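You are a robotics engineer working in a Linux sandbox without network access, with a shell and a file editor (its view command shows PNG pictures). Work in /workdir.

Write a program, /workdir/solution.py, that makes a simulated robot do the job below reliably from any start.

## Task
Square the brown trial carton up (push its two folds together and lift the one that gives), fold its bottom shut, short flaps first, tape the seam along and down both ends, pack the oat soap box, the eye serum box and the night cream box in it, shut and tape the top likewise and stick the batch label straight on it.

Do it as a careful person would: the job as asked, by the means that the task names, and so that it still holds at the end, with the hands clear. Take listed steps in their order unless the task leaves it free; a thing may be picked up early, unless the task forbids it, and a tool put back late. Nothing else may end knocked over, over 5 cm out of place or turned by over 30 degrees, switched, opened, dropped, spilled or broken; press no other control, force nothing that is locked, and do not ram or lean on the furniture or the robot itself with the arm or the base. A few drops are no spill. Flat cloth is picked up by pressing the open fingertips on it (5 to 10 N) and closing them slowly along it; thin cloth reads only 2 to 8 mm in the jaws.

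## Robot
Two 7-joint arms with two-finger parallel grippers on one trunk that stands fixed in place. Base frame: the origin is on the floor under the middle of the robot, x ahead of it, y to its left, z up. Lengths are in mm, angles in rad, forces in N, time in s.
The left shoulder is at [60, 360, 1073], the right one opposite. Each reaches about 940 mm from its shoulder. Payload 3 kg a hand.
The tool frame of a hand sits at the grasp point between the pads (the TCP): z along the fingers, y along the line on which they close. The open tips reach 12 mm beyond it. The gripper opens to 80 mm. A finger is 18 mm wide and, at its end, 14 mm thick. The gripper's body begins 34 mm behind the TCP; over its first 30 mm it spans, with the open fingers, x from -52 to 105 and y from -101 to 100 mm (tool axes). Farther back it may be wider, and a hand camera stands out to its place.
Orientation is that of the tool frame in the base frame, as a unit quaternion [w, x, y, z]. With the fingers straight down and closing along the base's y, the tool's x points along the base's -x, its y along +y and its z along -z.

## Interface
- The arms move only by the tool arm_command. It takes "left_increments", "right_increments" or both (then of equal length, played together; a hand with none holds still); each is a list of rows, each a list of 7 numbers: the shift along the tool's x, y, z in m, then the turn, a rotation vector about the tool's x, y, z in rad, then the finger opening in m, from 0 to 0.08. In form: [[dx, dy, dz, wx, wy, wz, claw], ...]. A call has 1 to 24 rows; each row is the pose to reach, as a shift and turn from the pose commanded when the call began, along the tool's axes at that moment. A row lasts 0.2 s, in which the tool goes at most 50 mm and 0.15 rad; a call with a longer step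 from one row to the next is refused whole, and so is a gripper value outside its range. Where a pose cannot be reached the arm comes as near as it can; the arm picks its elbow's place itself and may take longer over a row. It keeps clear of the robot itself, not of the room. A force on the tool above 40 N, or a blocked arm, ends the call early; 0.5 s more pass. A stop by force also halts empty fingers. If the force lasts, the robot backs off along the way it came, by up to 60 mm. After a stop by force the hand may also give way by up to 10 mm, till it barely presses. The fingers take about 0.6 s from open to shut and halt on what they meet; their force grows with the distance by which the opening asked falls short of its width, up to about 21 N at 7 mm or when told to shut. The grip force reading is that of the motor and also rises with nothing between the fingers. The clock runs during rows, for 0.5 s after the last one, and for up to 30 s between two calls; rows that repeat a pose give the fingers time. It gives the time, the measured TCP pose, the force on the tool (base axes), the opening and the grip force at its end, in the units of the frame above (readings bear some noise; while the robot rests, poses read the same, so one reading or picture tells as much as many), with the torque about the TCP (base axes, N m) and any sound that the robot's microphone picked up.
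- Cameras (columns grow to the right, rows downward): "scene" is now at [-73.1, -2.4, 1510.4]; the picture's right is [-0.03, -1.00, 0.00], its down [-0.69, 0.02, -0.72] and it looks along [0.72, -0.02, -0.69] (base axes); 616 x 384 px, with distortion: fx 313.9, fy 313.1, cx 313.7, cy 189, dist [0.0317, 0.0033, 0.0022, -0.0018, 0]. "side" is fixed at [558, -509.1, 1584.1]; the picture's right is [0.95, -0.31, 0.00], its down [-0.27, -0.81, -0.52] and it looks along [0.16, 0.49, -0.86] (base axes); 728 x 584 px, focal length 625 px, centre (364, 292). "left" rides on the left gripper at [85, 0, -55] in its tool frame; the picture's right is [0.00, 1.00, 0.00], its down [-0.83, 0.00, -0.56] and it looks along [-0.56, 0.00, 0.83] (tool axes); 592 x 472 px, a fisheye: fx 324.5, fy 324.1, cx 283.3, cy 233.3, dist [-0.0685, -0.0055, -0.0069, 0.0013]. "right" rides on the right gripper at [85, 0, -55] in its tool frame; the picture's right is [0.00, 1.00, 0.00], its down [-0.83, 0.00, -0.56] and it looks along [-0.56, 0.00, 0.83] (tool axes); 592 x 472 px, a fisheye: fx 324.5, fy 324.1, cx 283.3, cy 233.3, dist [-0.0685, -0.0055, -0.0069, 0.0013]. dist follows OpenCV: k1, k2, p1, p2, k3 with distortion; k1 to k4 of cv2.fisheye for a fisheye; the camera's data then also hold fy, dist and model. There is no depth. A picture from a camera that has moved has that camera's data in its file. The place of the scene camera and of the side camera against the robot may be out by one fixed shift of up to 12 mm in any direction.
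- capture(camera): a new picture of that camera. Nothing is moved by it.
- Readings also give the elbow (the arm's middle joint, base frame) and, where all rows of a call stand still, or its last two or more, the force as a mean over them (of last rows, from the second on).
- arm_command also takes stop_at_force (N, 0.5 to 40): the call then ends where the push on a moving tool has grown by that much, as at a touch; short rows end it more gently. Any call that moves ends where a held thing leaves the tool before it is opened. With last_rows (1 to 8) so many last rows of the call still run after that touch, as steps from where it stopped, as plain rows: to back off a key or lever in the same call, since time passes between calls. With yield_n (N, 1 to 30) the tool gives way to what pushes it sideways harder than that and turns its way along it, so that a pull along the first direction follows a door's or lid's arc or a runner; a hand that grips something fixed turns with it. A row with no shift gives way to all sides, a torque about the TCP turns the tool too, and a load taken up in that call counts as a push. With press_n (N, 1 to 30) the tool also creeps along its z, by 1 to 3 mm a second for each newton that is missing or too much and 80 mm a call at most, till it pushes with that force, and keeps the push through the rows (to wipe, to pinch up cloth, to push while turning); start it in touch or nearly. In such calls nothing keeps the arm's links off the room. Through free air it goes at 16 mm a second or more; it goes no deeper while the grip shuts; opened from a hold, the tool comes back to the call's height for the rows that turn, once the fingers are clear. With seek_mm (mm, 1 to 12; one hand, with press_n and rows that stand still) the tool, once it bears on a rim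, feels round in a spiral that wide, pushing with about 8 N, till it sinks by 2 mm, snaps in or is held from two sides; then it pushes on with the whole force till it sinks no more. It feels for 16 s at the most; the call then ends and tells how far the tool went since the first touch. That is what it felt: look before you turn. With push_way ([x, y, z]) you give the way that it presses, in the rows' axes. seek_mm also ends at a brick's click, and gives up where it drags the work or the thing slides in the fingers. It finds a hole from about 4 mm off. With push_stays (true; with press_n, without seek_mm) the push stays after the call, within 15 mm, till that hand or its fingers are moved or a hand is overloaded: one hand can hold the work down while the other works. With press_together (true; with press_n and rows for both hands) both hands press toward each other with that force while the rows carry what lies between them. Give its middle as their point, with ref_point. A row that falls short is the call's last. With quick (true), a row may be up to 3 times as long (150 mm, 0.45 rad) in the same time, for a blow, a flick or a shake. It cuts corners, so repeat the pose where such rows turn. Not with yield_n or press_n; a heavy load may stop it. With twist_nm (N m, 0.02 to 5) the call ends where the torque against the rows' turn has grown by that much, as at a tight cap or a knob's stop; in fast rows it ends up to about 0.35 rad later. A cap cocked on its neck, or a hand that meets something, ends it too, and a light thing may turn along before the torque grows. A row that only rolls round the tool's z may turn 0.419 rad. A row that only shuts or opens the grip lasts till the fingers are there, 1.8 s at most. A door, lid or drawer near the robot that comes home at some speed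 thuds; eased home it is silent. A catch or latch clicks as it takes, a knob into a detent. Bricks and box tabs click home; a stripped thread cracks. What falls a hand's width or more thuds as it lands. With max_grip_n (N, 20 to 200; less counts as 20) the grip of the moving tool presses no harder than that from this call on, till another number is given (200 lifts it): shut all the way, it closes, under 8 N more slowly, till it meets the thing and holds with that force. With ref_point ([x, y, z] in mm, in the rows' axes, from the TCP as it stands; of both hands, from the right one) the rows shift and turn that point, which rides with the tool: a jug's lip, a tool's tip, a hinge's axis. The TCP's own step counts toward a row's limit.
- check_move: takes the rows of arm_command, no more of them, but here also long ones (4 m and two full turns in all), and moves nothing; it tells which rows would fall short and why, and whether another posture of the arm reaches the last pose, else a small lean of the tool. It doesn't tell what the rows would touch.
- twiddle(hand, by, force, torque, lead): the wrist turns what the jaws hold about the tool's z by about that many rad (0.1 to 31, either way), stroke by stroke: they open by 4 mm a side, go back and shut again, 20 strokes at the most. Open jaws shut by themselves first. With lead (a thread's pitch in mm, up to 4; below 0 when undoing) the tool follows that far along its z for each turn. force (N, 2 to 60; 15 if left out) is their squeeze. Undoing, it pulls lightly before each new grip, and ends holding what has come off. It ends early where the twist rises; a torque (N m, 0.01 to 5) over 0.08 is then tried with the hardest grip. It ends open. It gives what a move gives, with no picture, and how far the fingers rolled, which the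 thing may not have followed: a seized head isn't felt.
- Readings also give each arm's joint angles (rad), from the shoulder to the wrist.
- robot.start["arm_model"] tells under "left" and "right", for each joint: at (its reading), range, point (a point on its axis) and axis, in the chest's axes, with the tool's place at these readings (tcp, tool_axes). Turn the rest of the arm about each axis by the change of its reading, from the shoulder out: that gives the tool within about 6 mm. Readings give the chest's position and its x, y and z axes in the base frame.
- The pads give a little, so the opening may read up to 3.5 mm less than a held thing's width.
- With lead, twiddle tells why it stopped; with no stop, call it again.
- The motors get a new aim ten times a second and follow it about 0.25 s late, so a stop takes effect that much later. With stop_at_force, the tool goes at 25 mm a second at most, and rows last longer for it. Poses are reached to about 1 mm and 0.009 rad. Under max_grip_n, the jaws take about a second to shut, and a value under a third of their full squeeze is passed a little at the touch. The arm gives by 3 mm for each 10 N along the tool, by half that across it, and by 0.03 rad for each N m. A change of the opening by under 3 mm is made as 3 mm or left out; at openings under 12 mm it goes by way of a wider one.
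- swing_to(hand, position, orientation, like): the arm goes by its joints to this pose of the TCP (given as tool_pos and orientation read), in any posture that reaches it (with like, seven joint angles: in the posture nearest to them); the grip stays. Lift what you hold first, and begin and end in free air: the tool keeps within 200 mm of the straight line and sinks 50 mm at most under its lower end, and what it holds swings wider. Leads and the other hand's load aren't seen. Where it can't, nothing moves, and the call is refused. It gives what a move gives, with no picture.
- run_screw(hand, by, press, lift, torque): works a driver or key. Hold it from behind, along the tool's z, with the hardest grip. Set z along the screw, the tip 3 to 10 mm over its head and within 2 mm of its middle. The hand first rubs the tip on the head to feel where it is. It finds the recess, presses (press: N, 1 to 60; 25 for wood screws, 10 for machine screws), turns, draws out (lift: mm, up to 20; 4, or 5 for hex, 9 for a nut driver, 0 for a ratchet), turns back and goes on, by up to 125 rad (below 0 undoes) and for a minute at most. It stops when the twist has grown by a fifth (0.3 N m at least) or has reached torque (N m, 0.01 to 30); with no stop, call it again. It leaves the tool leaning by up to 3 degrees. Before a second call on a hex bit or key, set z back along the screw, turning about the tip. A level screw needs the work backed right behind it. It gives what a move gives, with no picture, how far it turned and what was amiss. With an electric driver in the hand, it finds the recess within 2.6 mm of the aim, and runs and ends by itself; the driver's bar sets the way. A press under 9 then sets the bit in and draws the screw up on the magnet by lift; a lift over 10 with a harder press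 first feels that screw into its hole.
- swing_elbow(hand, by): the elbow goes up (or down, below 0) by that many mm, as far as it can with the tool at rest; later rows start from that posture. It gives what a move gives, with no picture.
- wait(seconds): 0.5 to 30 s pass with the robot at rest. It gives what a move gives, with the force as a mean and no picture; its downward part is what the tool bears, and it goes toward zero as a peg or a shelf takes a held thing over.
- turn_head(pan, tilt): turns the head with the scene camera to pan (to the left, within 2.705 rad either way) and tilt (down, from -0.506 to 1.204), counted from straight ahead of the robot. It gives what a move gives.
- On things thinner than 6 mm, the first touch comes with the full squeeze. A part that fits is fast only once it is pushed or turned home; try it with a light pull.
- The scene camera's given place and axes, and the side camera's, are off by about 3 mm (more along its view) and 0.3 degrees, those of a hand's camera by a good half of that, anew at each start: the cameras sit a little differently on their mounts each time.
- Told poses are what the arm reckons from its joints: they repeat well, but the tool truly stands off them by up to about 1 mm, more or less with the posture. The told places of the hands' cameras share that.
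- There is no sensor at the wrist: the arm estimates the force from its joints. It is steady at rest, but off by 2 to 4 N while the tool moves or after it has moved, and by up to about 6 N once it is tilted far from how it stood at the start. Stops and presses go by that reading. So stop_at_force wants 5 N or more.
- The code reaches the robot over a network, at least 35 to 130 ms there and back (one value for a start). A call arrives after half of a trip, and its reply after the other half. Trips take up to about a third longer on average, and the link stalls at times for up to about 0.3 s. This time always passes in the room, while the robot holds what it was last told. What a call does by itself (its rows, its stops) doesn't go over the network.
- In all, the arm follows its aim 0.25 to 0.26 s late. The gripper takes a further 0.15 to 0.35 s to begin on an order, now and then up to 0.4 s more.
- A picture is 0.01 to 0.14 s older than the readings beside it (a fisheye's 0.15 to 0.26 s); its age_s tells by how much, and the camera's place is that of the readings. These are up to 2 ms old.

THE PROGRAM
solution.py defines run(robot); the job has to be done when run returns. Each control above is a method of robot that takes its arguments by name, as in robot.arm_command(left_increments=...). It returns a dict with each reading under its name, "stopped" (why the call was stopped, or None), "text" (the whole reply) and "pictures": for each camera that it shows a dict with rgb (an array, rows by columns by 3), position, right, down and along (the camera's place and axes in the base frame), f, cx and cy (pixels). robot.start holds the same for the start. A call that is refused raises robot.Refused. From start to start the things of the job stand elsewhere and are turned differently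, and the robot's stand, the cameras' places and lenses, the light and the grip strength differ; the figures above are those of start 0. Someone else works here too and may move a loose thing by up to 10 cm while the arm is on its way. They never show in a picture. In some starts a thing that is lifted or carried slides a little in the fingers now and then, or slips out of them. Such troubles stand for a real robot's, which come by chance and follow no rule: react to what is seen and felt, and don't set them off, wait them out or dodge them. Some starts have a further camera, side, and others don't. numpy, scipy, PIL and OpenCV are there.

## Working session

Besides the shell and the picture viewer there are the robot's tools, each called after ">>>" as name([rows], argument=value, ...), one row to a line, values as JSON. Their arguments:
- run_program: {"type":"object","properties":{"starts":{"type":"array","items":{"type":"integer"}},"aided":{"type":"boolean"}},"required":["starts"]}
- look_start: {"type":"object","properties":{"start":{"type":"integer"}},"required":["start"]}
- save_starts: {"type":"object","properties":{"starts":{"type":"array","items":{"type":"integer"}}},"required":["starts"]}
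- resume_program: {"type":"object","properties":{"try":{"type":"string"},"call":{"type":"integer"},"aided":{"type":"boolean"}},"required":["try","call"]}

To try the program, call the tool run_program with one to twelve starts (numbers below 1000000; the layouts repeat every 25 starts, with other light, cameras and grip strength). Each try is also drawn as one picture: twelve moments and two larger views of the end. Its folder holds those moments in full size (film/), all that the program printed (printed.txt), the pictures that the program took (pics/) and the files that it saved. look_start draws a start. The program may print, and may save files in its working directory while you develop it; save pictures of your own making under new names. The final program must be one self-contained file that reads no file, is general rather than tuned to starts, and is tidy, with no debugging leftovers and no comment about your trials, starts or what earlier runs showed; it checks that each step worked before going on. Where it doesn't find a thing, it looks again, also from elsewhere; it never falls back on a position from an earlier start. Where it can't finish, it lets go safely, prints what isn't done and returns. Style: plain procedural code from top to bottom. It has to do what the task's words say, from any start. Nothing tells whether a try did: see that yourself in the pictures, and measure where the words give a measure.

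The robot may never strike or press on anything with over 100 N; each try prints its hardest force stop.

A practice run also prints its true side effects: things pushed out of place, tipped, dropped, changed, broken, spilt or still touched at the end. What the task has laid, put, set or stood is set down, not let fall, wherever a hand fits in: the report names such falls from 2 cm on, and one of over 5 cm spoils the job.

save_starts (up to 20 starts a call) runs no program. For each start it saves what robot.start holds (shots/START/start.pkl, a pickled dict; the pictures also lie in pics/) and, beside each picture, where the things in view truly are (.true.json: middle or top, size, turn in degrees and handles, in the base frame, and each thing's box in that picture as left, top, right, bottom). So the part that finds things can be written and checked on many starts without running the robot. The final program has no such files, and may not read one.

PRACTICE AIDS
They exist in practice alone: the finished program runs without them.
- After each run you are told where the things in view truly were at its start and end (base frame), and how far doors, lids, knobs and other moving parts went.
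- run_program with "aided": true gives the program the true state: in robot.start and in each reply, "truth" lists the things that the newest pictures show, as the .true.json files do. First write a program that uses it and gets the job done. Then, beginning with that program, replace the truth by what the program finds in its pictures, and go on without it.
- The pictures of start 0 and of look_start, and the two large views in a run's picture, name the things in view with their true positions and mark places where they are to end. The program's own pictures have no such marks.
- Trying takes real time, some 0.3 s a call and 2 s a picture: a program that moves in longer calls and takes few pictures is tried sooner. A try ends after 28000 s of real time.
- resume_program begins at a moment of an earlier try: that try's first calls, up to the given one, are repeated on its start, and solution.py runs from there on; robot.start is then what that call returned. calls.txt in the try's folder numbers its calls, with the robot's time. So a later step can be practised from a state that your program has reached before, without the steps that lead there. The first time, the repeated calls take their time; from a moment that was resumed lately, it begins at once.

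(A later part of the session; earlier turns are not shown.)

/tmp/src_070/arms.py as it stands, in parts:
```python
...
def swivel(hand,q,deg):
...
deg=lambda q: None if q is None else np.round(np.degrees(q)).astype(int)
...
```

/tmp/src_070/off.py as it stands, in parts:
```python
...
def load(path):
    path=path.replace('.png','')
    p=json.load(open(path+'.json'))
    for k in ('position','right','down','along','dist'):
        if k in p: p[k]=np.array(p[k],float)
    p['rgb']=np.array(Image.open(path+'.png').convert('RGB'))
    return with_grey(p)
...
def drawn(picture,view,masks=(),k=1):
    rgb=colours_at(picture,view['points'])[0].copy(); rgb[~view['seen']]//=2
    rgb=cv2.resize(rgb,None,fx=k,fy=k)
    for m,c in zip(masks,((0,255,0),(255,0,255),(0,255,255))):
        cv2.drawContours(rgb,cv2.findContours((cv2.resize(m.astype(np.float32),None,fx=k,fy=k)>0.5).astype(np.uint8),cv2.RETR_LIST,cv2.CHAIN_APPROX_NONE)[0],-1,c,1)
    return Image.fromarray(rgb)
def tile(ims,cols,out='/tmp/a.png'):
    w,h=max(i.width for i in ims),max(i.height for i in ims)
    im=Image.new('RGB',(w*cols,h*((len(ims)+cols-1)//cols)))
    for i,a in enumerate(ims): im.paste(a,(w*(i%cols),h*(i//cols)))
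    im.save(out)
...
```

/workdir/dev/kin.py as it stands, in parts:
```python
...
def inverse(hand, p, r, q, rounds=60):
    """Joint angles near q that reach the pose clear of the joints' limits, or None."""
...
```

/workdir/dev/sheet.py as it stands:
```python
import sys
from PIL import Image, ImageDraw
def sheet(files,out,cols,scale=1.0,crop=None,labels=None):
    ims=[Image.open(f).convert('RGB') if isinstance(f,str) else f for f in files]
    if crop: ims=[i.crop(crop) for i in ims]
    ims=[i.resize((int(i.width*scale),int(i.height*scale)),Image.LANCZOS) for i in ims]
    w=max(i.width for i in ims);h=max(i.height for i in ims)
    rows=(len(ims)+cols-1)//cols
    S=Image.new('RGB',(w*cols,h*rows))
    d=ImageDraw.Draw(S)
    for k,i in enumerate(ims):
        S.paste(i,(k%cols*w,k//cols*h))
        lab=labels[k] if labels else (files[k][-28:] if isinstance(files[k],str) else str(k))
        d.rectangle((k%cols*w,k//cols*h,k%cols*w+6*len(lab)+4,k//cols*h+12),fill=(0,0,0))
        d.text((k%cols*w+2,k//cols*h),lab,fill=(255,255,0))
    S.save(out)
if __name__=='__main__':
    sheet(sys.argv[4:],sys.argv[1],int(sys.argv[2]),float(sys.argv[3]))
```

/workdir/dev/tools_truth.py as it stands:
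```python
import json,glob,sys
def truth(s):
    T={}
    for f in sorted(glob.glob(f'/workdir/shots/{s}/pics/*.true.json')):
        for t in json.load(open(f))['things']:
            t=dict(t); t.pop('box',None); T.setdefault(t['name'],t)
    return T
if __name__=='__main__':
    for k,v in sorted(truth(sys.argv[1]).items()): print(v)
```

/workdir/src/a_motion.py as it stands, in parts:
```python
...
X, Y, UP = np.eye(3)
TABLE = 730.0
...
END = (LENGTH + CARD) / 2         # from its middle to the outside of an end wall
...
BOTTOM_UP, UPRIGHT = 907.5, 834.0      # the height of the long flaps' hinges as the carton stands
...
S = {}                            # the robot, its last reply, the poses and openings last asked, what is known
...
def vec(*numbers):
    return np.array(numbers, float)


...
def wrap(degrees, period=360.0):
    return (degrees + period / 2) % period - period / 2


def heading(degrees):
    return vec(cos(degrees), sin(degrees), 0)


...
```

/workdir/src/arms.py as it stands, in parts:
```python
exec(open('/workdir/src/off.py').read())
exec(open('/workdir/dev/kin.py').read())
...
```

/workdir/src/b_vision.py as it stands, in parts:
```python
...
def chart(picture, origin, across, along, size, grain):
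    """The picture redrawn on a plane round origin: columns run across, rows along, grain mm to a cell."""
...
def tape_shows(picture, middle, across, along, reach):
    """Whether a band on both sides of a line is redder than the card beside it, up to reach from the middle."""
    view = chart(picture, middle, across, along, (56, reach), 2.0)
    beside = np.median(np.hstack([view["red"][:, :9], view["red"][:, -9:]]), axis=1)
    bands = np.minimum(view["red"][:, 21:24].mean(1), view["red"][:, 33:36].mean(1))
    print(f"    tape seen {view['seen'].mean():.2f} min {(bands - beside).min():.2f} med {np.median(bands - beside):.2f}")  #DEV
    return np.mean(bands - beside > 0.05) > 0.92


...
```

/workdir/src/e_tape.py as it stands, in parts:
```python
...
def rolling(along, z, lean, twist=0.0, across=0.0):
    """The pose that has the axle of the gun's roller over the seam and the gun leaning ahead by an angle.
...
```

View /tmp/a.png

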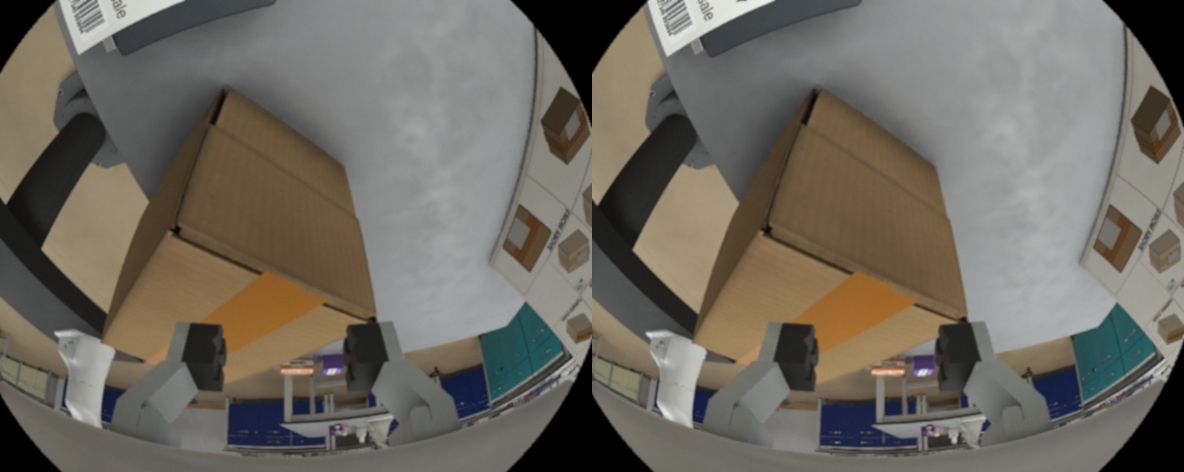

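```bash
cd /workdir; for n in 233 239 240 243 244 246 252 253 260 261 263; do grep "^$n " runs/083_start0/joints.txt | cut -c1-90; done; echo; for n in 248 251 252 253 254 255; do grep "^$n " runs/077_start0/joints.txt | cut -c1-90; done; echo top; grep -n "heard: snap" runs/083_start12/log.txt; for n in 506 507 508 509 510 511 512; do grep "^$n " runs/083_start12/joints.txt | cut -c1-90; done; echo 600; grep -n "heard: snap" runs/083_start14/log.txt;  for n in 226 227 228 229 230 588 589 590 591 592; do grep "^$n " runs/083_start14/joints.txt | cut -c1-90; done; cat dev/kin.py
```

```text
233 arm_command [ 769.6  128.9 1089.8] [ -4  23  17 104 113  47  91] [ 260  350 1331] | [5
239 arm_command [ 824.5  174.6 1077.3] [ -6  32  14  93 106  50  93] [ 297  363 1298] | [5
240 arm_command [ 866.1  208.7 1036.9] [ -7  43  13  82 102  53 103] [ 333  376 1251] | [5
243 arm_command [ 860.5  204.3 1036.3] [ -7  42  13  83 102  54 108] [ 331  376 1254] | [5
244 arm_command [ 860.7  204.6 1008.6] [ -8  45  14  83 102  54 106] [ 339  378 1242] | [5
246 arm_command [ 832.4  181.4 1034.7] [ -7  37  15  91 106  51  91] [ 315  369 1277] | [5
252 arm_command [ 556.3  -47.7 1153.1] [ 10  -2  28 123 151  28  36] [ 116  310 1391] | [6
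253 arm_command [ 572.6  -34.7 1056.9] [  9   8  26 127 153  39  31] [ 170  306 1376] | [6
260 arm_command [ 579.1  -29.4 1055.9] [ 10   8  25 127 154  38  18] [ 172  305 1375] | [6
261 arm_command [ 579.2  -29.  1098.5] [ 10   4  25 125 151  34  24] [ 149  309 1383] | [6
263 arm_command [ 659.5   37.4 1091.7] [  2  11  22 120 130  43  75] [ 195  325 1368] | [6

248 arm_command [ 874.  208. 1030.] [ -7  45  13  80 103  54 105] [ 340  375 1240] | [592.
251 arm_command [ 868.5  204.3 1030.6] [ -7  44  14  81 103  54 110] [ 338  377 1244] | [5
252 arm_command [ 868.8  204.2 1030.4] [ -7  44  14  81 103  54 112] [ 338  377 1243] | [5
253 arm_command [ 868.8  204.3 1030.5] [ -8  45  14  81 103  55 113] [ 339  378 1242] | [5
254 arm_command [ 868.7  204.7 1030.3] [ -8  44  14  81 103  54 115] [ 338  378 1243] | [5
255 arm_command [ 868.3  204.2 1002. ] [ -8  47  14  81 104  55 113] [ 346  379 1230] | [5
top
129:   ** 238 heard: snap
151:   ** 261 heard: snap
272:   ** 512 heard: snap
294:   ** 535 heard: snap
506 arm_command [ 825.7  176.  1006.9] [ -5  38  13  92 109  52  87] [ 319  364 1272] | [5
507 arm_command [866.4 210.2 963. ] [ -6  49  12  80 105  55  97] [ 352  376 1218] | [597.
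508 arm_command [862.6 208.8 964.2] [ -7  49  12  81 105  55  98] [ 351  377 1221] | [597.
509 arm_command [862.9 208.5 963.9] [ -7  49  12  81 105  55 100] [ 351  378 1220] | [597.
510 arm_command [863.  208.8 963.7] [ -7  49  12  81 105  55 101] [ 352  378 1219] | [597.
511 arm_command [862.9 208.8 935.9] [ -7  52  12  80 105  56  99] [ 359  379 1203] | [597.
512 arm_command [843.5 191.8 953.5] [ -7  47  13  86 107  54  88] [ 345  374 1232] | [597.
600
123:   ** 231 heard: snap
147:   ** 256 heard: snap
318:   ** 593 heard: snap
226 arm_command [ 901.7  202.7 1037.1] [ -5  50  11  69  97  53 110] [ 356  367 1212] | [6
227 arm_command [ 897.3  200.6 1038. ] [ -5  49  11  71  98  53 110] [ 353  368 1217] | [6
228 arm_command [ 897.2  200.8 1037.5] [ -5  50  12  70  98  53 112] [ 353  368 1217] | [6
229 arm_command [ 897.   201.  1037.7] [ -5  50  12  70  98  54 114] [ 353  369 1216] | [6
230 arm_command [ 897.5  201.2 1008.8] [ -5  52  12  70  98  54 111] [ 360  370 1203] | [6
588 arm_command [891.9 206.3 938.9] [ -6  58  12  70 102  55 108] [ 370  374 1174] | [731.
589 arm_command [873.8 190.5 957.4] [ -5  52  12  77 106  53  97] [ 358  366 1206] | [731.
590 arm_command [ 870.5  188.7 1071.4] [ -3  40  11  81 102  48  91] [ 325  359 1264] | [7
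592 arm_command [ 870.9  188.7 1070.2] [ -3  40  11  81 102  48  91] [ 325  359 1264] | [7


def forward(hand, q):
    """Tool pose, joint points and joint axes of an arm at the joint angles q."""
    model = S["model"][hand]
    r, t = np.eye(3), S["chest"].copy()
    points, ways = [], []
    for at, point, way, angle in zip(model["at"], model["point"], model["axis"], q):
        points.append(r @ point + t)
        ways.append(r @ unit(way))
        k = ways[-1]
        cross = np.array([[0, -k[2], k[1]], [k[2], 0, -k[0]], [-k[1], k[0], 0]])
        turn = np.eye(3) + np.sin(angle - at) * cross + (1 - np.cos(angle - at)) * cross @ cross
        r, t = turn @ r, turn @ (t - points[-1]) + points[-1]
    return r @ model["tcp"] + t, r @ np.array(model["tool_axes"]).T, np.array(points), np.array(ways)


def inverse(hand, p, r, q, rounds=60):
    """Joint angles near q that reach the pose clear of the joints' limits, or None."""
    low, high = np.array(S["model"][hand]["range"]).T + vec(0.08, -0.08)[:, None]
    low[3] = 0.62
    q = np.array(q, float)
    for k in range(rounds):
        here, turned, points, ways = forward(hand, q)
        miss = np.r_[(p - here) / 300, Rotation.from_matrix(r @ turned.T).as_rotvec()]
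        if np.abs(miss).max() < 2e-3:
            return q
        jac = np.vstack([np.cross(ways, here - points).T / 300, ways.T])
        change = jac.T @ np.linalg.solve(jac @ jac.T + 1e-3 * np.eye(6), miss)
        stuck = ((q <= low) & (change < 0)) | ((q >= high) & (change > 0))
        if stuck.any():
            jac[:, stuck] = 0
            change = jac.T @ np.linalg.solve(jac @ jac.T + 1e-3 * np.eye(6), miss)
        q = np.clip(q + change / max(1.0, np.abs(change).max() / 0.3), low, high)
    return None


def joints(hand):
    return np.array(S["last"][hand + "_joint angles"], float)
```

```bash
cd /workdir; awk '/STEP 6/{f=1} f' runs/083_start106/log.txt | grep -v "^ *white\|^ *gun \[" | sed -n 8,58p | cut -c1-140; awk '/STEP 6/{f=1} f' runs/083_start101/log.txt | grep -v "^ *white\|^ *gun \[" | sed -n 38,56p | cut -c1-140
```

```text
    fit [648.   51.5  37.7] 0.98
    T  @217 bb=44 bw=91 fb=44 lb=88 lt=0 lw=89 rb=91 rw=89 | mid [652.  54. 856.] az 38.1 | C [605.0, 115.0, 856.0] y-142 t90 | inside [653.
> tack_flaps @217 t=471
    [hold] @219 r [585.7   3.5 921.8] e[ 0.8  0.7 10.3] F[-1.8 -2.3 17.6] g67.9
    roller @221 [ 22.2   0.5 933.6] e [0.1 0.5 0.5] F [ 0.2 -1.1] M 0.08 T 0.02 g22.1 R [-3.7 17.5] 
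        gun in hand [-54.3  16.7  -5.5] [array([ 38.4,  -0.4, -21.2])] droop 10.0
    roller @223 [ 21.7   0.6 923.4] e [-0.4  0.6  0.3] F [ 0.1 -0.5] M 0.22 T 0.02 g22.1 R [-3.1 17.2] 
    roller @224 [ 19.8   0.2 923. ] e [-2.3  0.2  3.9] F [1.  3.1] M -0.31 T -0.45 g21.8 R [-3.  17.1] r
    roller @225 [ 19.5   0.5 922.4] e [-4.6  0.5  5.3] F [0.  5.7] M -0.53 T -0.87 g21.8 R [-2.9 17.1] r
    roller @226 [ 99.3   1.1 919.5] e [-4.9  1.1  5.8] F [-0.3  5.5] M -0.70 T -1.01 g22.4 R [-3.  17.3] rrr
    roller @227 [130.   -0.2 893.9] e [-0.  -0.2  0.2] F [ 0.5 -4.3] M 0.35 T 0.02 g22.1 R [-3.5 17.4] rrrr
    roller @228 [121.5   0.5 896.3] e [ 3.4  0.5 -2. ] F [ 3.4 -3.2] M 0.73 T 0.48 g23.1 R [-3.1 16.9] rrrrr
    roller @229 [117.    1.1 901.1] e [ 3.6  1.1 -2.1] F [ 5.  -1.6] M 0.85 T 0.52 g23.9 R [-3.2 16.9] rrrrr
    roller @230 [113.1   1.  905.1] e [ 4.3  1.  -3.1] F [ 3.7 -3.4] M 1.01 T 0.71 g24.4 R [-3.6 17.4] rrrrr
    roller @231 [112.9   0.7 877.8] e [ 4.1  0.7 -2.4] F [ 4.  -2.1] M 0.80 T 0.63 g24.4 R [-4.  17.5] rrrrrr
   ** 232 heard: snap
    roller @232 [109.3   0.4 876.3] e [ 2.5  0.4 -0.6] F [ 5.6 -1.3] M 0.62 T 0.35 g24.7 R [-3.2 17.2] rrrrrrs
    roller @233 [140.2  -0.  970.8] e [-0.2 -0.   0.5] F [ 0.2 -2.5] M 0.16 T 0.06 g24.4 R [-2.6 16.6] rrrrrrs
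        gun in hand [-57.7   9.4  -7.1] [array([ 36.7,   5.3, -20.6])] droop 8.7
> tape_seam @235 t=504
    [side] @237 r [687.4  -1.5 923.3] e[ 0.4 -0.  10.4] F[-5.4 -1.9 19.1] g0.0
    roller @238 [-140.9    0.4  959.2] e [1.  0.4 0.2] F [-1.1 -2.9] M 0.03 T 0.03 g22.1 R [-2.3 19.6] 
    roller @239 [-137.5    0.1  863.6] e [0.8 0.1 0.5] F [-1.6 -3. ] M 0.15 T -0.05 g22.1 R [-2.2 19.8] 
    roller @240 [-120.9    0.1  862.8] e [-0.3  0.1  0.3] F [-0.8 -2.2] M -0.09 T -0.10 g22.1 R [-2.  19.8] 
    roller @241 [-119.5   -0.7  862.6] e [-5.7 -0.7  0.4] F [-3.7 -2.8] M -0.57 T -0.68 g22.1 R [-1.8 19.3] 
    roller @242 [-114.2   -0.4  862.4] e [-7.2 -0.4  0.3] F [-4.3 -2. ] M -0.96 T -0.88 g22.4 R [-1.8 19.7] 
    roller @243 [-108.    -0.5  862.4] e [-7.8 -0.5  0.1] F [-4.7 -0.5] M -0.97 T -0.96 g22.9 R [-2.4 20.1] 
    roller @244 [-102.5   -0.5  862.3] e [-9.  -0.5 -0.4] F [-4.7 -0.4] M -0.94 T -1.04 g23.4 R [-1.5 19.5] 
    roller @245 [-94.7  -0.8 863. ] e [-8.  -0.8 -0.3] F [-5.5 -1.5] M -0.91 T -1.00 g24.2 R [-1.3 19.2] 
    roller @246 [-89.1  -0.8 863.4] e [-9.1 -0.8 -0.8] F [-5.6 -1.9] M -0.93 T -1.16 g25.0 R [-1.2 19.4] 
    roller @247 [-82.2  -0.7 863.9] e [-8.9 -0.7 -1.4] F [-5.9 -2. ] M -1.04 T -1.14 g25.7 R [-0.5 18.9] 
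    roller @248 [-81.9  -0.6 907.5] e [-8.7 -0.6 -0.7] F [-5.2 -3.4] M -1.16 T -1.01 g25.7 R [-0.8 19.1] rr
    roller @250 [-109.7    0.2  928. ] e [0.1 0.2 0.2] F [ 0.3 -2.4] M 0.32 T -0.03 g22.1 R [-2.1 19.9] rr
    roller @251 [ -8.5  -0.2 923.2] e [-5.6 -0.2  6.5] F [-0.8  6.2] M -0.74 T -1.05 g22.6 R [-1.  19.6] rrrrr
    roller @252 [ 98.5  -0.1 920.7] e [-5.6 -0.1  7. ] F [-1.6  5.3] M -0.85 T -1.13 g22.9 R [-0.9 19.5] rrrrrrrr
    roller @253 [124.9   0.5 901.9] e [-5.1  0.5  8.2] F [-0.1  7.1] M -0.98 T -1.22 g25.0 R [-0.8 19.4] rrrrrrrrrr
    roller @254 [115.9   0.2 901.2] e [-2.2  0.2  2.9] F [0.3 2. ] M -0.39 T -0.54 g25.0 R [-0.5 19. ] rrrrrrrrrr
    roller @255 [112.    0.9 905.3] e [-1.4  0.9  2.1] F [0.3 0.7] M -0.42 T -0.32 g24.2 R [-1.2 19.3] rrrrrrrrrr
    roller @256 [106.9   0.7 911.1] e [-2.   0.7  2.9] F [-0.2  0.8] M -0.54 T -0.44 g23.7 R [-1.1 19.3] rrrrrrrrrr
    roller @257 [103.7  -0.2 889.4] e [-5.2 -0.2  9.3] F [-0.1  6.9] M -1.13 T -1.25 g26.0 R [-1.2 19.3] rrrrrrrrrrr
    roller @258 [100.8  -0.5 885.8] e [-6.  -0.5  8.9] F [1.3 6.4] M -1.18 T -1.36 g27.3 R [-0.4 18.9] rrrrrrrrrrrr
    roller @259 [ 99.4  -1.4 884.7] e [-6.7 -1.4  9.3] F [1.7 7.5] M -1.41 T -1.45 g27.8 R [-0.2 18.8] rrrrrrrrrrrr
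    roller @260 [ 98.4  -1.8 883.1] e [-7.1 -1.8  9.3] F [1.2 7.6] M -1.61 T -1.45 g28.6 R [ 0.  18.7] rrrrrrrrrrrr
    roller @261 [ 96.9  -1.2 881.7] e [-8.2 -1.2  9.5] F [ 1.4 10.1] M -1.44 T -1.66 g29.4 R [-0.1 18.8] rrrrrrrrrrrrr
    roller @262 [ 95.2  -1.  881. ] e [-9.5 -1.  10.4] F [ 1.4 13.1] M -1.74 T -1.80 g30.4 R [-0.2 18.9] rrrrrrrrrrrrr
    roller @263 [ 95.   -1.6 880. ] e [-9.6 -1.6 11. ] F [ 2.5 13.7] M -1.72 T -1.84 g31.5 R [ 0.  18.4] rrrrrrrrrrrrr
    roller @264 [140.4  -1.2 970.2] e [ 0.  -1.2 -0.1] F [-1.  -3.8] M 0.16 T 0.13 g23.1 R [-1.2 19.5] rrrrrrrrrrrrrr
    TROUBLE tape_shut the tape was not cut 264
> lay_gun_down @264 t=560
   ** 265 heard: snap
    fit [652.6  54.3  37.7] 0.982
    roller @254 [-82.2  -0.5 864.5] e [-8.9 -0.5 -0.7] F [-4.4 -6.8] M -0.48 T -0.93 g25.7 R [-4.8 20.7] 
    roller @255 [-81.4   0.5 906.8] e [-8.1  0.5 -1.4] F [-3.6 -8.7] M -0.40 T -0.88 g25.7 R [-4.3 20.7] rr
    roller @257 [-108.9    0.4  927.5] e [ 1.   0.4 -0.2] F [ 1.  -5.9] M 0.66 T 0.17 g22.1 R [-4.4 20.6] rr
    roller @258 [ -7.5   0.5 922.5] e [-4.7  0.5  4.9] F [-0.8  0.5] M -0.31 T -0.88 g22.8 R [-4.3 20.7] rrrrr
    roller @259 [100.    0.7 919.1] e [-4.1  0.7  4.5] F [-0.   0.1] M -0.31 T -0.88 g23.4 R [-4.6 20.9] rrrrrrrr
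    roller @260 [125.8   0.2 900.3] e [-4.3  0.2  6.7] F [0.5 1.8] M -0.36 T -1.00 g25.4 R [-4.5 20.9] rrrrrrrrrrr
    roller @261 [115.4   0.2 901. ] e [-2.8  0.2  2.7] F [ 1.5 -4.7] M 0.07 T -0.54 g25.1 R [-3.7 20.9] rrrrrrrrrrr
    roller @262 [110.8   1.1 906.3] e [-2.6  1.1  3.2] F [ 3.1 -4.4] M 0.07 T -0.54 g24.4 R [-2.3 21. ] rrrrrrrrrrr
    roller @263 [106.1   0.5 911.3] e [-2.7  0.5  3.1] F [ 2.1 -3.4] M 0.05 T -0.63 g23.8 R [-2.4 20.7] rrrrrrrrrrr
    roller @264 [103.5   0.1 888.1] e [-5.3  0.1  8. ] F [3.1 1.9] M -0.49 T -1.21 g26.1 R [-2.4 20.9] rrrrrrrrrrrr
    roller @265 [100.4  -1.  883.9] e [-6.3 -1.   7. ] F [3.  0.3] M -0.57 T -1.29 g27.7 R [-2.  20.7] rrrrrrrrrrrrr
    roller @266 [100.   -0.4 882.4] e [-6.1 -0.4  7. ] F [ 2.4 -0.6] M -0.56 T -1.25 g28.4 R [-2.5 21.3] rrrrrrrrrrrrr
    roller @267 [ 98.5  -0.2 881.1] e [-7.  -0.2  7.3] F [2.8 0.6] M -0.67 T -1.33 g29.0 R [-2.4 21.2] rrrrrrrrrrrrrr
    roller @268 [ 97.8   0.4 880.2] e [-7.3  0.4  8. ] F [4.1 1.3] M -0.77 T -1.37 g30.0 R [-1.7 20.6] rrrrrrrrrrrrrr
    roller @269 [ 97.1  -0.5 878.7] e [-7.7 -0.5  8.1] F [4.4 3.4] M -0.84 T -1.46 g31.0 R [-1.4 20.3] rrrrrrrrrrrrrr
    roller @270 [ 95.5  -0.3 877.3] e [-9.1 -0.3  8.3] F [4.2 5.5] M -0.87 T -1.60 g32.3 R [-1.7 20.7] rrrrrrrrrrrrrrr
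    roller @271 [140.    1.1 970.2] e [-0.4  1.1 -0.1] F [ 1.2 -8.7] M 0.58 T 0.10 g23.4 R [-2.7 21.3] rrrrrrrrrrrrrrrrr
    TROUBLE tape_shut the tape was not cut 271
> lay_gun_down @271 t=592
```

```bash
cd /workdir; cat > /tmp/legs.py <<'EOF'
exec(open('/workdir/src/off.py').read())
import re
ims=[]
for run in sys.argv[1:]:
    log=open(glob.glob(f'/workdir/runs/{run}/log.txt')[0]).read().split('\n')
    T=pickle.load(open(f'/workdir/runs/{run}/state.pkl','rb'))[2]
    P=[x for x in sorted(glob.glob(f'/workdir/runs/{run}/pics/*.png'),key=lambda x:int(x.split('/')[-1].split('_')[0])) if '/000_' not in x]
    assert len(P)==len(T),(len(P),len(T))
    at={n:f for (n,c,d),f in zip(T,P)}; ns=[n for n,c,d in T]
    out=[]
    for i,l in enumerate(log):
        if 'tape seen' in l and 'tape seen' not in log[i-1]:
            m=re.search(r'@(\d+).*mid \[\s*([-\d.]+)\s+([-\d.]+)\s+([-\d.]+)\s*\] az ([-\d.]+)',log[i-1])
            if not m: out.append('?'); continue
            n,x,y,z,az=map(float,m.groups()); k=ns.index(int(n))
            az=wrap(az-39,180)+39
            hinge=BOTTOM_UP if z>830 else UPRIGHT
            r=[]
            for side,j in ((-1,2),(1,3)):
                pic=load(P[k+j])
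                v=chart(pic,vec(x,y,hinge-30)+side*END*heading(az),heading(az+90),-UP,(60,50),0.5)
                band=v['red'][:,90:150].mean(1)-np.hstack([v['red'][:,:30],v['red'][:,-30:]]).mean(1)
                rows=np.flatnonzero(band[50:]>0.1)
                r.append(None if not len(rows) else float((rows[-1]+50)*0.5-20+1.5))
                ims.append(drawn(pic,v))
            out.append(r)
    print(run,out)
tile(ims[:32],8)
EOF
python3 /tmp/legs.py 083_start0 083_start101 083_start102 083_start106 083_start113 083_start12 083_start122 083_start14 083_start21
```

```text
083_start0 [[68.0, None], [68.0, None], [68.0, None]]
083_start101 [[61.0, None]]
083_start102 [[60.5, 62.5], '?']
083_start106 [[62.0, 61.5], '?']
083_start113 [[59.0, 67.0], '?']
083_start12 [[64.5, 62.0], '?']
083_start122 [[61.5, 61.5], '?']
083_start14 [[61.5, 58.5], '?']
083_start21 [[59.5, 62.5], '?']
```

View /tmp/a.png

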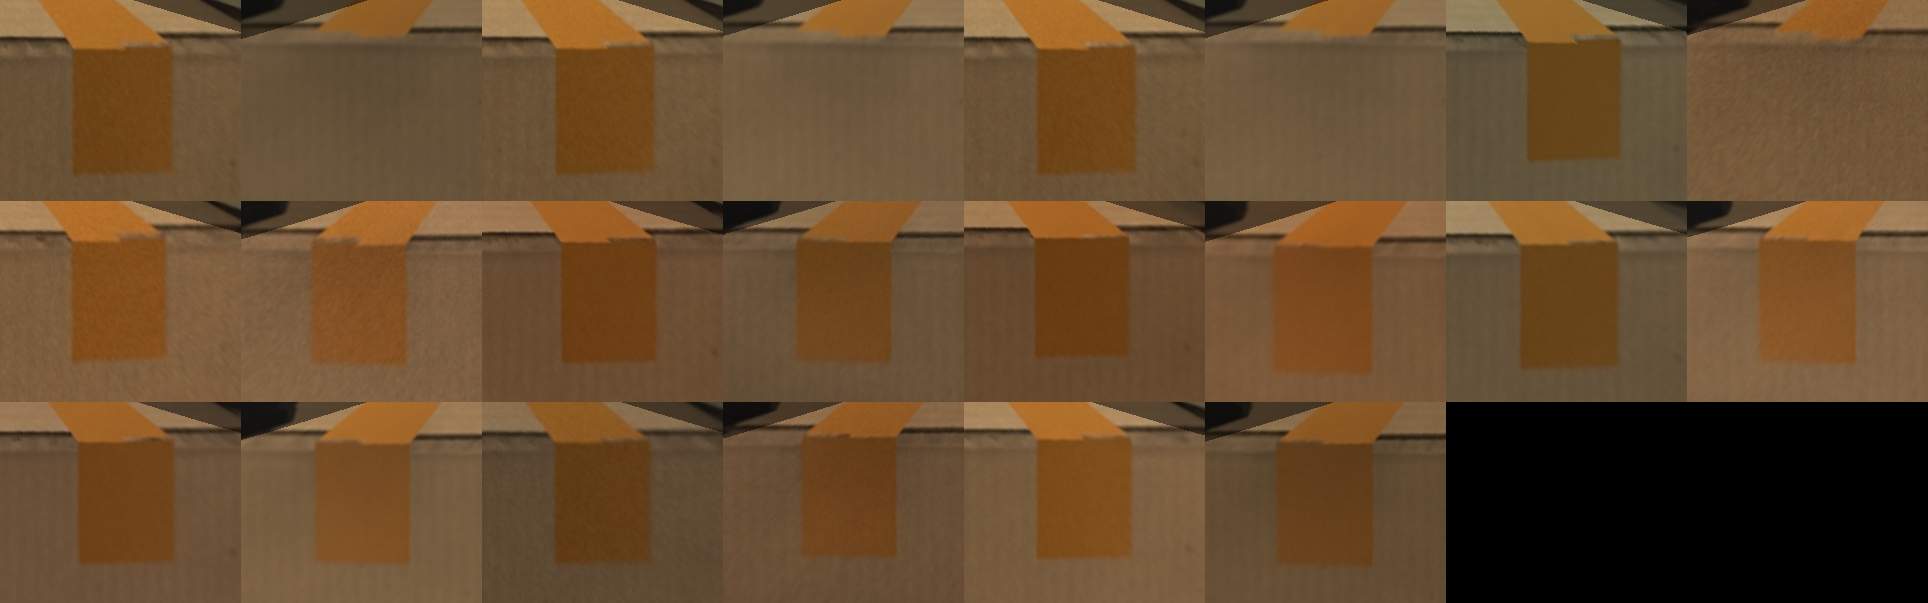

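```bash
cd /workdir; cat > /tmp/j7.py <<'EOF'
exec(open('/workdir/src/arms.py').read())
S['cocked']=7.5
q0=np.radians([-7,43,13,82,102,53,103])
print('swivel now',swivel('left',q0,None), swivel('left',np.radians([-5,50,11,69,97,53,110]),None), swivel('left',np.radians([10,-2,28,123,151,28,36]),None))
for wx in (655,697):
  for slant in (30,39,48,57):
    S['carton']=vec(wx,55,TABLE),slant
    row=[]
    for sw in (-40,-20,0,20,40,60):
        pose=rolling(END+13,909-18,48,0)
        q=inverse('left',*rolling(END+13,909-18,20,0),q0)
        if q is not None:
            q=swivel('left',q,sw); q=inverse('left',*rolling(END+13,909-18,30,0),q)
        if q is not None:
            q=swivel('left',q,sw)
        row.append(None if q is None else f"sw{swivel('left',q,None):.0f}: j5 {deg(q)[4]} j6 {deg(q)[5]} j7@48 {deg(q)[6]+18}")
    print(wx,slant,row)
EOF
python3 /tmp/j7.py
```

```text
swivel now 8.825378208463277 8.401657245704516 -1.027525680316625
655 30 ['sw-41: j5 132 j6 82 j7@48 115', 'sw-20: j5 117 j6 71 j7@48 109', 'sw0: j5 103 j6 59 j7@48 105', 'sw20: j5 88 j6 46 j7@48 104', 'sw39: j5 71 j6 34 j7@48 106', 'sw60: j5 46 j6 23 j7@48 116']
655 39 ['sw-40: j5 136 j6 76 j7@48 113', 'sw-20: j5 124 j6 65 j7@48 105', 'sw0: j5 111 j6 52 j7@48 99', 'sw20: j5 99 j6 39 j7@48 95', 'sw40: j5 85 j6 26 j7@48 94', 'sw60: j5 64 j6 13 j7@48 101']
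655 48 ['sw-40: j5 141 j6 70 j7@48 110', 'sw-20: j5 131 j6 59 j7@48 101', 'sw1: j5 121 j6 46 j7@48 92', 'sw21: j5 113 j6 33 j7@48 84', 'sw40: j5 105 j6 20 j7@48 77', 'sw60: j5 96 j6 6 j7@48 71']
655 57 ['sw-39: j5 146 j6 62 j7@48 108', 'sw-20: j5 139 j6 53 j7@48 96', 'sw0: j5 134 j6 41 j7@48 83', 'sw20: j5 130 j6 30 j7@48 70', 'sw40: j5 130 j6 18 j7@48 54', 'sw61: j5 140 j6 6 j7@48 28']
697 30 ['sw-40: j5 131 j6 78 j7@48 119', 'sw-20: j5 116 j6 69 j7@48 114', 'sw0: j5 100 j6 58 j7@48 111', 'sw20: j5 83 j6 47 j7@48 110', 'sw40: j5 64 j6 37 j7@48 114', 'sw59: j5 40 j6 27 j7@48 123']
697 39 ['sw-40: j5 135 j6 73 j7@48 116', 'sw-20: j5 122 j6 63 j7@48 109', 'sw0: j5 108 j6 51 j7@48 104', 'sw20: j5 94 j6 39 j7@48 101', 'sw40: j5 78 j6 27 j7@48 102', 'sw60: j5 54 j6 16 j7@48 111']
697 48 ['sw-40: j5 140 j6 67 j7@48 113', 'sw-21: j5 129 j6 57 j7@48 104', 'sw1: j5 118 j6 45 j7@48 96', 'sw20: j5 108 j6 33 j7@48 90', 'sw41: j5 96 j6 19 j7@48 86', 'sw60: j5 81 j6 7 j7@48 86']
697 57 ['sw-40: j5 146 j6 60 j7@48 110', 'sw-20: j5 138 j6 51 j7@48 99', 'sw0: j5 131 j6 40 j7@48 87', 'sw20: j5 125 j6 28 j7@48 75', 'sw40: j5 122 j6 16 j7@48 62', 'sw60: j5 126 j6 4 j7@48 43']
```

```bash
cd /workdir; for r in runs/083_* runs/077_*; do echo -n "$r: "; awk '/STEP 6/{f=1} /STEP 7/{f=0} f' $r/log.txt | grep "roller @" | python3 -c "
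import sys,re
far=[];near=[]
for l in sys.stdin:
    a=[float(x) for x in re.findall(r'-?\d+\.?\d*',l.split('R [')[0])]
    if a[1]>85 and a[11-1]>0.2 and a[11]>22.3 and a[1]<126: far.append((a[11],a[10]))
    if -128<a[1]<-75 and a[3]<870 and a[11]>22.3: near.append((a[11],a[10]))
import numpy as np
f=lambda d:'%.2f@%.1f'%(np.mean([t for g,t in d]),np.mean([g for g,t in d])) if d else None
print('far',f(far),'near',f(near))
"; done; grep -o "left_gripper_force[^,]*" -r runs/083_start0/calls.txt | head -2; sed -n 225,228p runs/083_start0/calls.txt
```

```text
runs/083_start0: far 0.36@23.7 near -0.89@24.2
runs/083_start101: far 0.36@24.2 near -0.87@24.3
runs/083_start102: far 0.75@22.7 near None
runs/083_start104: far None near None
runs/083_start105: far None near None
runs/083_start106: far 0.57@23.9 near -1.03@24.0
runs/083_start113: far 0.75@23.1 near None
runs/083_start12: far 0.68@23.4 near -1.05@23.1
runs/083_start122: far 0.73@23.5 near -1.10@23.4
runs/083_start14: far 0.80@23.8 near -1.06@23.9
runs/083_start21: far 0.68@23.8 near -1.08@24.0
runs/083_start9: far None near None
runs/077_start0: far 0.43@25.0 near -0.84@24.0
runs/077_start12: far 0.88@25.2 near None
runs/077_start14: far 0.88@25.2 near None
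runs/077_start17: far 0.86@22.4 near None
runs/077_start21: far 0.84@24.9 near None
runs/077_start24: far 0.88@22.8 near -1.38@22.4
runs/077_start3: far 0.93@24.8 near -1.20@23.6
runs/077_start9: far 4.59@23.4 near 0.00@35.2
225 494.3 s arm_command
226 496.5 s arm_command
227 498.3 s arm_command
228 499.4 s wait
```

```bash
cd /workdir; for r in runs/083_*; do python3 - $r <<'EOF'
import sys,re
L=open(sys.argv[1]+'/log.txt').read().split('\n')
gun=None
for i,l in enumerate(L):
    if 'gun in hand' in l: gun=re.sub(r'\s+',' ',l.split('hand')[1].split('[array')[0])+l.split('droop')[-1]
    if l.startswith('> tape_seam'):
        out=[]
        for m in L[i+1:i+30]:
            if 'roller @' not in m: continue
            a=[float(x) for x in re.findall(r'-?\d+\.?\d*',m.split('R [')[0])]
            s=m.split(']')[-1].strip()
            out.append(f"{a[10]:.1f}{s}")
            if a[1]>-50: break
        print(sys.argv[1][9:],gun,' '.join(out[2:]))
EOF
done
```

```text
start0  [-54.3 10.5 -8. ]  7.8 -0.6 -0.9 -0.8r -0.9r -0.8r -0.9r -1.0r -1.0rrr 0.1rrr -0.9rrrrrr
start0  [-54. 12.2 -7.5]  8.7 -0.7 -0.8 -0.9 -0.8 -1.0r -1.0r -0.9r -0.9rrr 0.2rrr -1.0rrrrrr
start0  [-54.2 12.4 -6.5]  8.8 -0.9 -0.8 -0.8 -0.9 -0.9 -0.9 -1.0 -0.9rr 0.1rr -0.9rrrrr
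start101  [-59.1 11.1 -4.6]  10.2 -0.1 -0.6 -0.7 -0.9 -0.8 -0.9 -0.8 -0.9 -0.9rr 0.2rr -0.9rrrrr
start101  [-59.1 12.1 -5. ]  10.0 -0.5 -1.0 -0.7 -0.8 -0.9 -1.0 -0.9 -1.1 -1.0rr 0.0rr -1.0rrrrr
start101  [-59. 16.7 -3.5]  10.5 -0.6 -0.8 -0.7 -0.8 -1.0 -0.8 -0.9 -1.1 -1.1rr 0.0rr -0.9rrrrr
start102  [-51.8 16.4 -6.6]  7.8 -0.4 -1.0r -1.2r -1.2rrr -0.1rrr -1.1rrrrrrr
start102  [-52.6 16.9 -6.4]  7.9 -0.4 -1.1r -1.3r -1.3r -1.3r -1.4r -1.4r -1.2rr 0.2rr -1.2rrrrr
start106  [-57.7 9.4 -7.1]  8.7 -0.1 -0.7 -0.9 -1.0 -1.0 -1.0 -1.2 -1.1 -1.0rr -0.0rr -1.1rrrrr
start106  [-57. 10.9 -9.1]  7.2 -0.6 -1.0r -0.9r -1.0r -1.1r -1.1r -1.1r -1.1rr 0.1rr -1.0rrrrr
start106  [-58.2 9.2 -6.4]  9.0 -0.0 -0.7 -0.9rsr -1.1rsrsrsr -1.0rsrsrsr -1.1rsrsrsr -1.1rsrsrsr -1.0rsrsrsr -1.0rsrsrsrsrr 0.1rsrsrsrsrr -1.0rsrsrsrsrrrrr
start113  [-55.8 14.3 -8.3]  7.3 -0.5 -1.0r -1.2r -1.1rrr -0.1rrr -1.1rrrrrrr
start113  [-55.4 14.1 -6.6]  8.3 -0.4 -0.9r -1.2r -1.2r -1.3r -1.1rr 0.1rr -1.1rrrrrr
start12  [-55.9 12.8 -4.5]  10.7 -0.3 -0.9r -0.9r -1.1r -1.2r -1.1rrr 0.1rrr -1.1rrrrrr
start12  [-56.1 11.3 -4.9]  10.2 -0.2 -0.8r -1.1r -0.9r -1.1r -1.0rrr 0.1rrr -1.0rrrrrr
start122  [-56.4 15.1 -8. ]  8.1 -0.4 -0.9r -1.2r -1.1r -1.1r -1.2rr 0.2rr -1.1rrrrrr
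start122  [-57.8 14.6 -8.4]  7.7 -0.2 -0.9r -1.0r -1.2r -1.2rrr -0.0rrr -1.1rrrrrr
start14  [-55.4 14.2 -5.7]  10.1 -0.2r -0.9r -1.0r -1.0r -1.0r -1.1r -1.1r -1.1rrr 0.1rrr -1.1rrrrrr
start14  [-56.5 14.3 -5.2]  10.1 -0.3 -0.8r -1.1r -1.1rsr -1.2rsr -1.1rsr -1.2rsr -1.3rsr -1.2rsrsrr -0.0rsrsrr -1.0rsrsrrrrr
start21  [-52.7 14.7 -6.2]  9.5 -0.3 -1.0r -0.9r -1.1r -0.9r -1.1r -1.3r -1.1r -1.1rrr -0.1rrr -1.0rrrrrr
start21  [-54.3 14.3 -7.8]  8.9 -0.3 -0.8r -1.2r -1.1rrr -0.1rrr -1.0rrrrrrr
```

```bash
cd /workdir/src; cat trace.txt; PEEK=0 ./mk.py dev '
top=BOTTOM_UP+1.5
travel("right", at_the_side(top + 50), top + 70, claw=0)
follow({"right": [at_the_side(top - 5)]}, step=8)
S["sounds"] = []
roll((0, top + 60, 10), (-END - 28, top + 50, 10), step=40)
for z,ck in ((-75,10),(-66,10),(-58,10),(-52,10),(-46,10),(-40,7.5),(-34,7.5),(-28,7.5)):
    S["cocked"]=ck; print("TRY",z,ck)
    roll((-END - 24, top + z, 15), step=15)
    roll((-END - 13, top + z, 15, -5))
    gun_in_hand(); print(D["new"].get("blue tape gun"), S["carton"]); said()
    roll((-END - 24, top + z, 15), step=15)
    if S["sounds"]: break
' 083_start101 tape_seam
```

```text
fetch_carton pop_open bend_square tumble slide_by_flap slide_by_ends take_gun tack_flaps tape_seam lay_gun_down take_box stow
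resume 083_start101 call 242
```

>>> resume_program(try="083_start101", call=242, aided=true)

```text
start 101: the program ran to its end; ended at 570 s after 35 calls; force stops 0; side effects: tc carton back bottom is still touched; tc gun is still touched; picture: runs/084_start101/film.png
truly, at the start (base frame, mm): brown trial carton middle [677.0, 213.0, 732.0], turned -71.0 degrees; oat soap box middle [753.0, -102.0, 745.0], turned 145.0 degrees; brown trial carton inside top [635.0, 199.0, 808.0], turned -71.0 degrees; eye serum box middle [587.0, -90.0, 747.0], turned -91.0 degrees; night cream box middle [623.0, -197.0, 750.0], turned 135.0 degrees; batch label middle [651.0, 448.0, 805.0], turned -82.0 degrees; brown trial carton left bottom flap middle [585.0, 220.0, 738.0], turned to 0.0 degrees (shut 90.0, open 0.0); label feeder middle [677.0, 452.0, 767.0], turned -82.0 degrees; brown trial carton back bottom flap middle [641.0, 43.0, 741.0], turned to 0.0 degrees (shut 90.0, open 0.0); brown trial carton left wall middle [666.0, 247.0, 738.0], turned to 2.0 degrees (shut 90.0, open 0.0); brown trial carton front bottom flap middle [593.0, 185.0, 732.0], turned to 0.0 degrees (shut 90.0, open 0.0); brown trial carton left top flap middle [746.0, 274.0, 738.0], turned to 0.0 degrees (shut 90.0, open 0.0); brown trial carton back wall middle [725.0, 71.0, 741.0], turned to 178.0 degrees (shut 90.0, open 0.0); brown trial carton front top flap middle [761.0, 242.0, 732.0], turned to 0.0 degrees (shut 90.0, open 0.0)
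truly, at the end (base frame, mm): brown trial carton middle [607.0, 119.0, 856.0], turned -141.0 degrees; oat soap box middle [614.0, -354.0, 745.0], turned 1.0 degrees; brown trial carton inside top [656.0, 60.0, 901.0], turned -141.0 degrees; eye serum box middle [802.0, -354.0, 747.0], turned -179.0 degrees; night cream box middle [702.0, -354.0, 750.0], turned 91.0 degrees; batch label middle [651.0, 448.0, 805.0], turned -82.0 degrees; brown trial carton back bottom flap middle [677.0, 27.0, 907.0], turned to 90.3 degrees (shut 90.0, open 0.0); brown trial carton back wall middle [701.0, -3.0, 856.0], turned to 91.8 degrees (shut 90.0, open 0.0); blue tape gun middle [532.0, -43.0, 1022.0], turned -131.0 degrees; brown trial carton right bottom flap middle [598.0, 11.0, 903.0], turned to 90.4 degrees (shut 90.0, open 0.0); brown trial carton front bottom flap middle [631.0, 89.0, 907.0], turned to 90.3 degrees (shut 90.0, open 0.0); brown trial carton left bottom flap middle [710.0, 106.0, 903.0], turned to 90.2 degrees (shut 90.0, open 0.0); brown trial carton right wall middle [567.0, -13.0, 856.0], turned to 88.2 degrees (shut 90.0, open 0.0); brown trial carton left wall middle [740.0, 129.0, 856.0], turned to 88.2 degrees (shut 90.0, open 0.0); brown trial carton back top flap middle [700.0, -2.0, 768.0], turned to 1.0 degrees (shut 90.0, open 0.0); brown trial carton right top flap middle [567.0, -13.0, 772.0], turned to -0.0 degrees (shut 90.0, open 0.0)
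truly, parts that move: brown trial carton left bottom flap turns from 90 (shut) to 0 (open) degrees: 0 at the start, 0 to 150.2 on the way, 90.2 at the end; brown trial carton back bottom flap turns from 90 (shut) to 0 (open) degrees: 0 at the start, -75.2 to 90.3 on the way, 90.3 at the end; brown trial carton left wall turns from 90 (shut) to 0 (open) degrees: 2 at the start, 2 to 135 on the way, 88.2 at the end; brown trial carton front bottom flap turns from 90 (shut) to 0 (open) degrees: 0 at the start, -76.2 to 90.3 on the way, 90.3 at the end; brown trial carton left top flap turns from 90 (shut) to 0 (open) degrees: 0 at the start, 0 to 0 on the way, 0 at the end; brown trial carton back wall turns from 90 (shut) to 0 (open) degrees: 178 at the start, 45 to 178 on the way, 91.8 at the end; brown trial carton front top flap turns from 90 (shut) to 0 (open) degrees: 0 at the start, -0.2 to 1 on the way, 0.5 at the end; brown trial carton back top flap turns from 90 (shut) to 0 (open) degrees: 0 at the start, -0.1 to 1 on the way, 1 at the end
    roller @277 [-138.     0.1  881.4] e [0.3 0.1 0.3] F [ 2.4 -7.7] M 0.48 T 0.06 g22.1 R [-3.7 21.3] 
END @277 t=570.0 real=66
```

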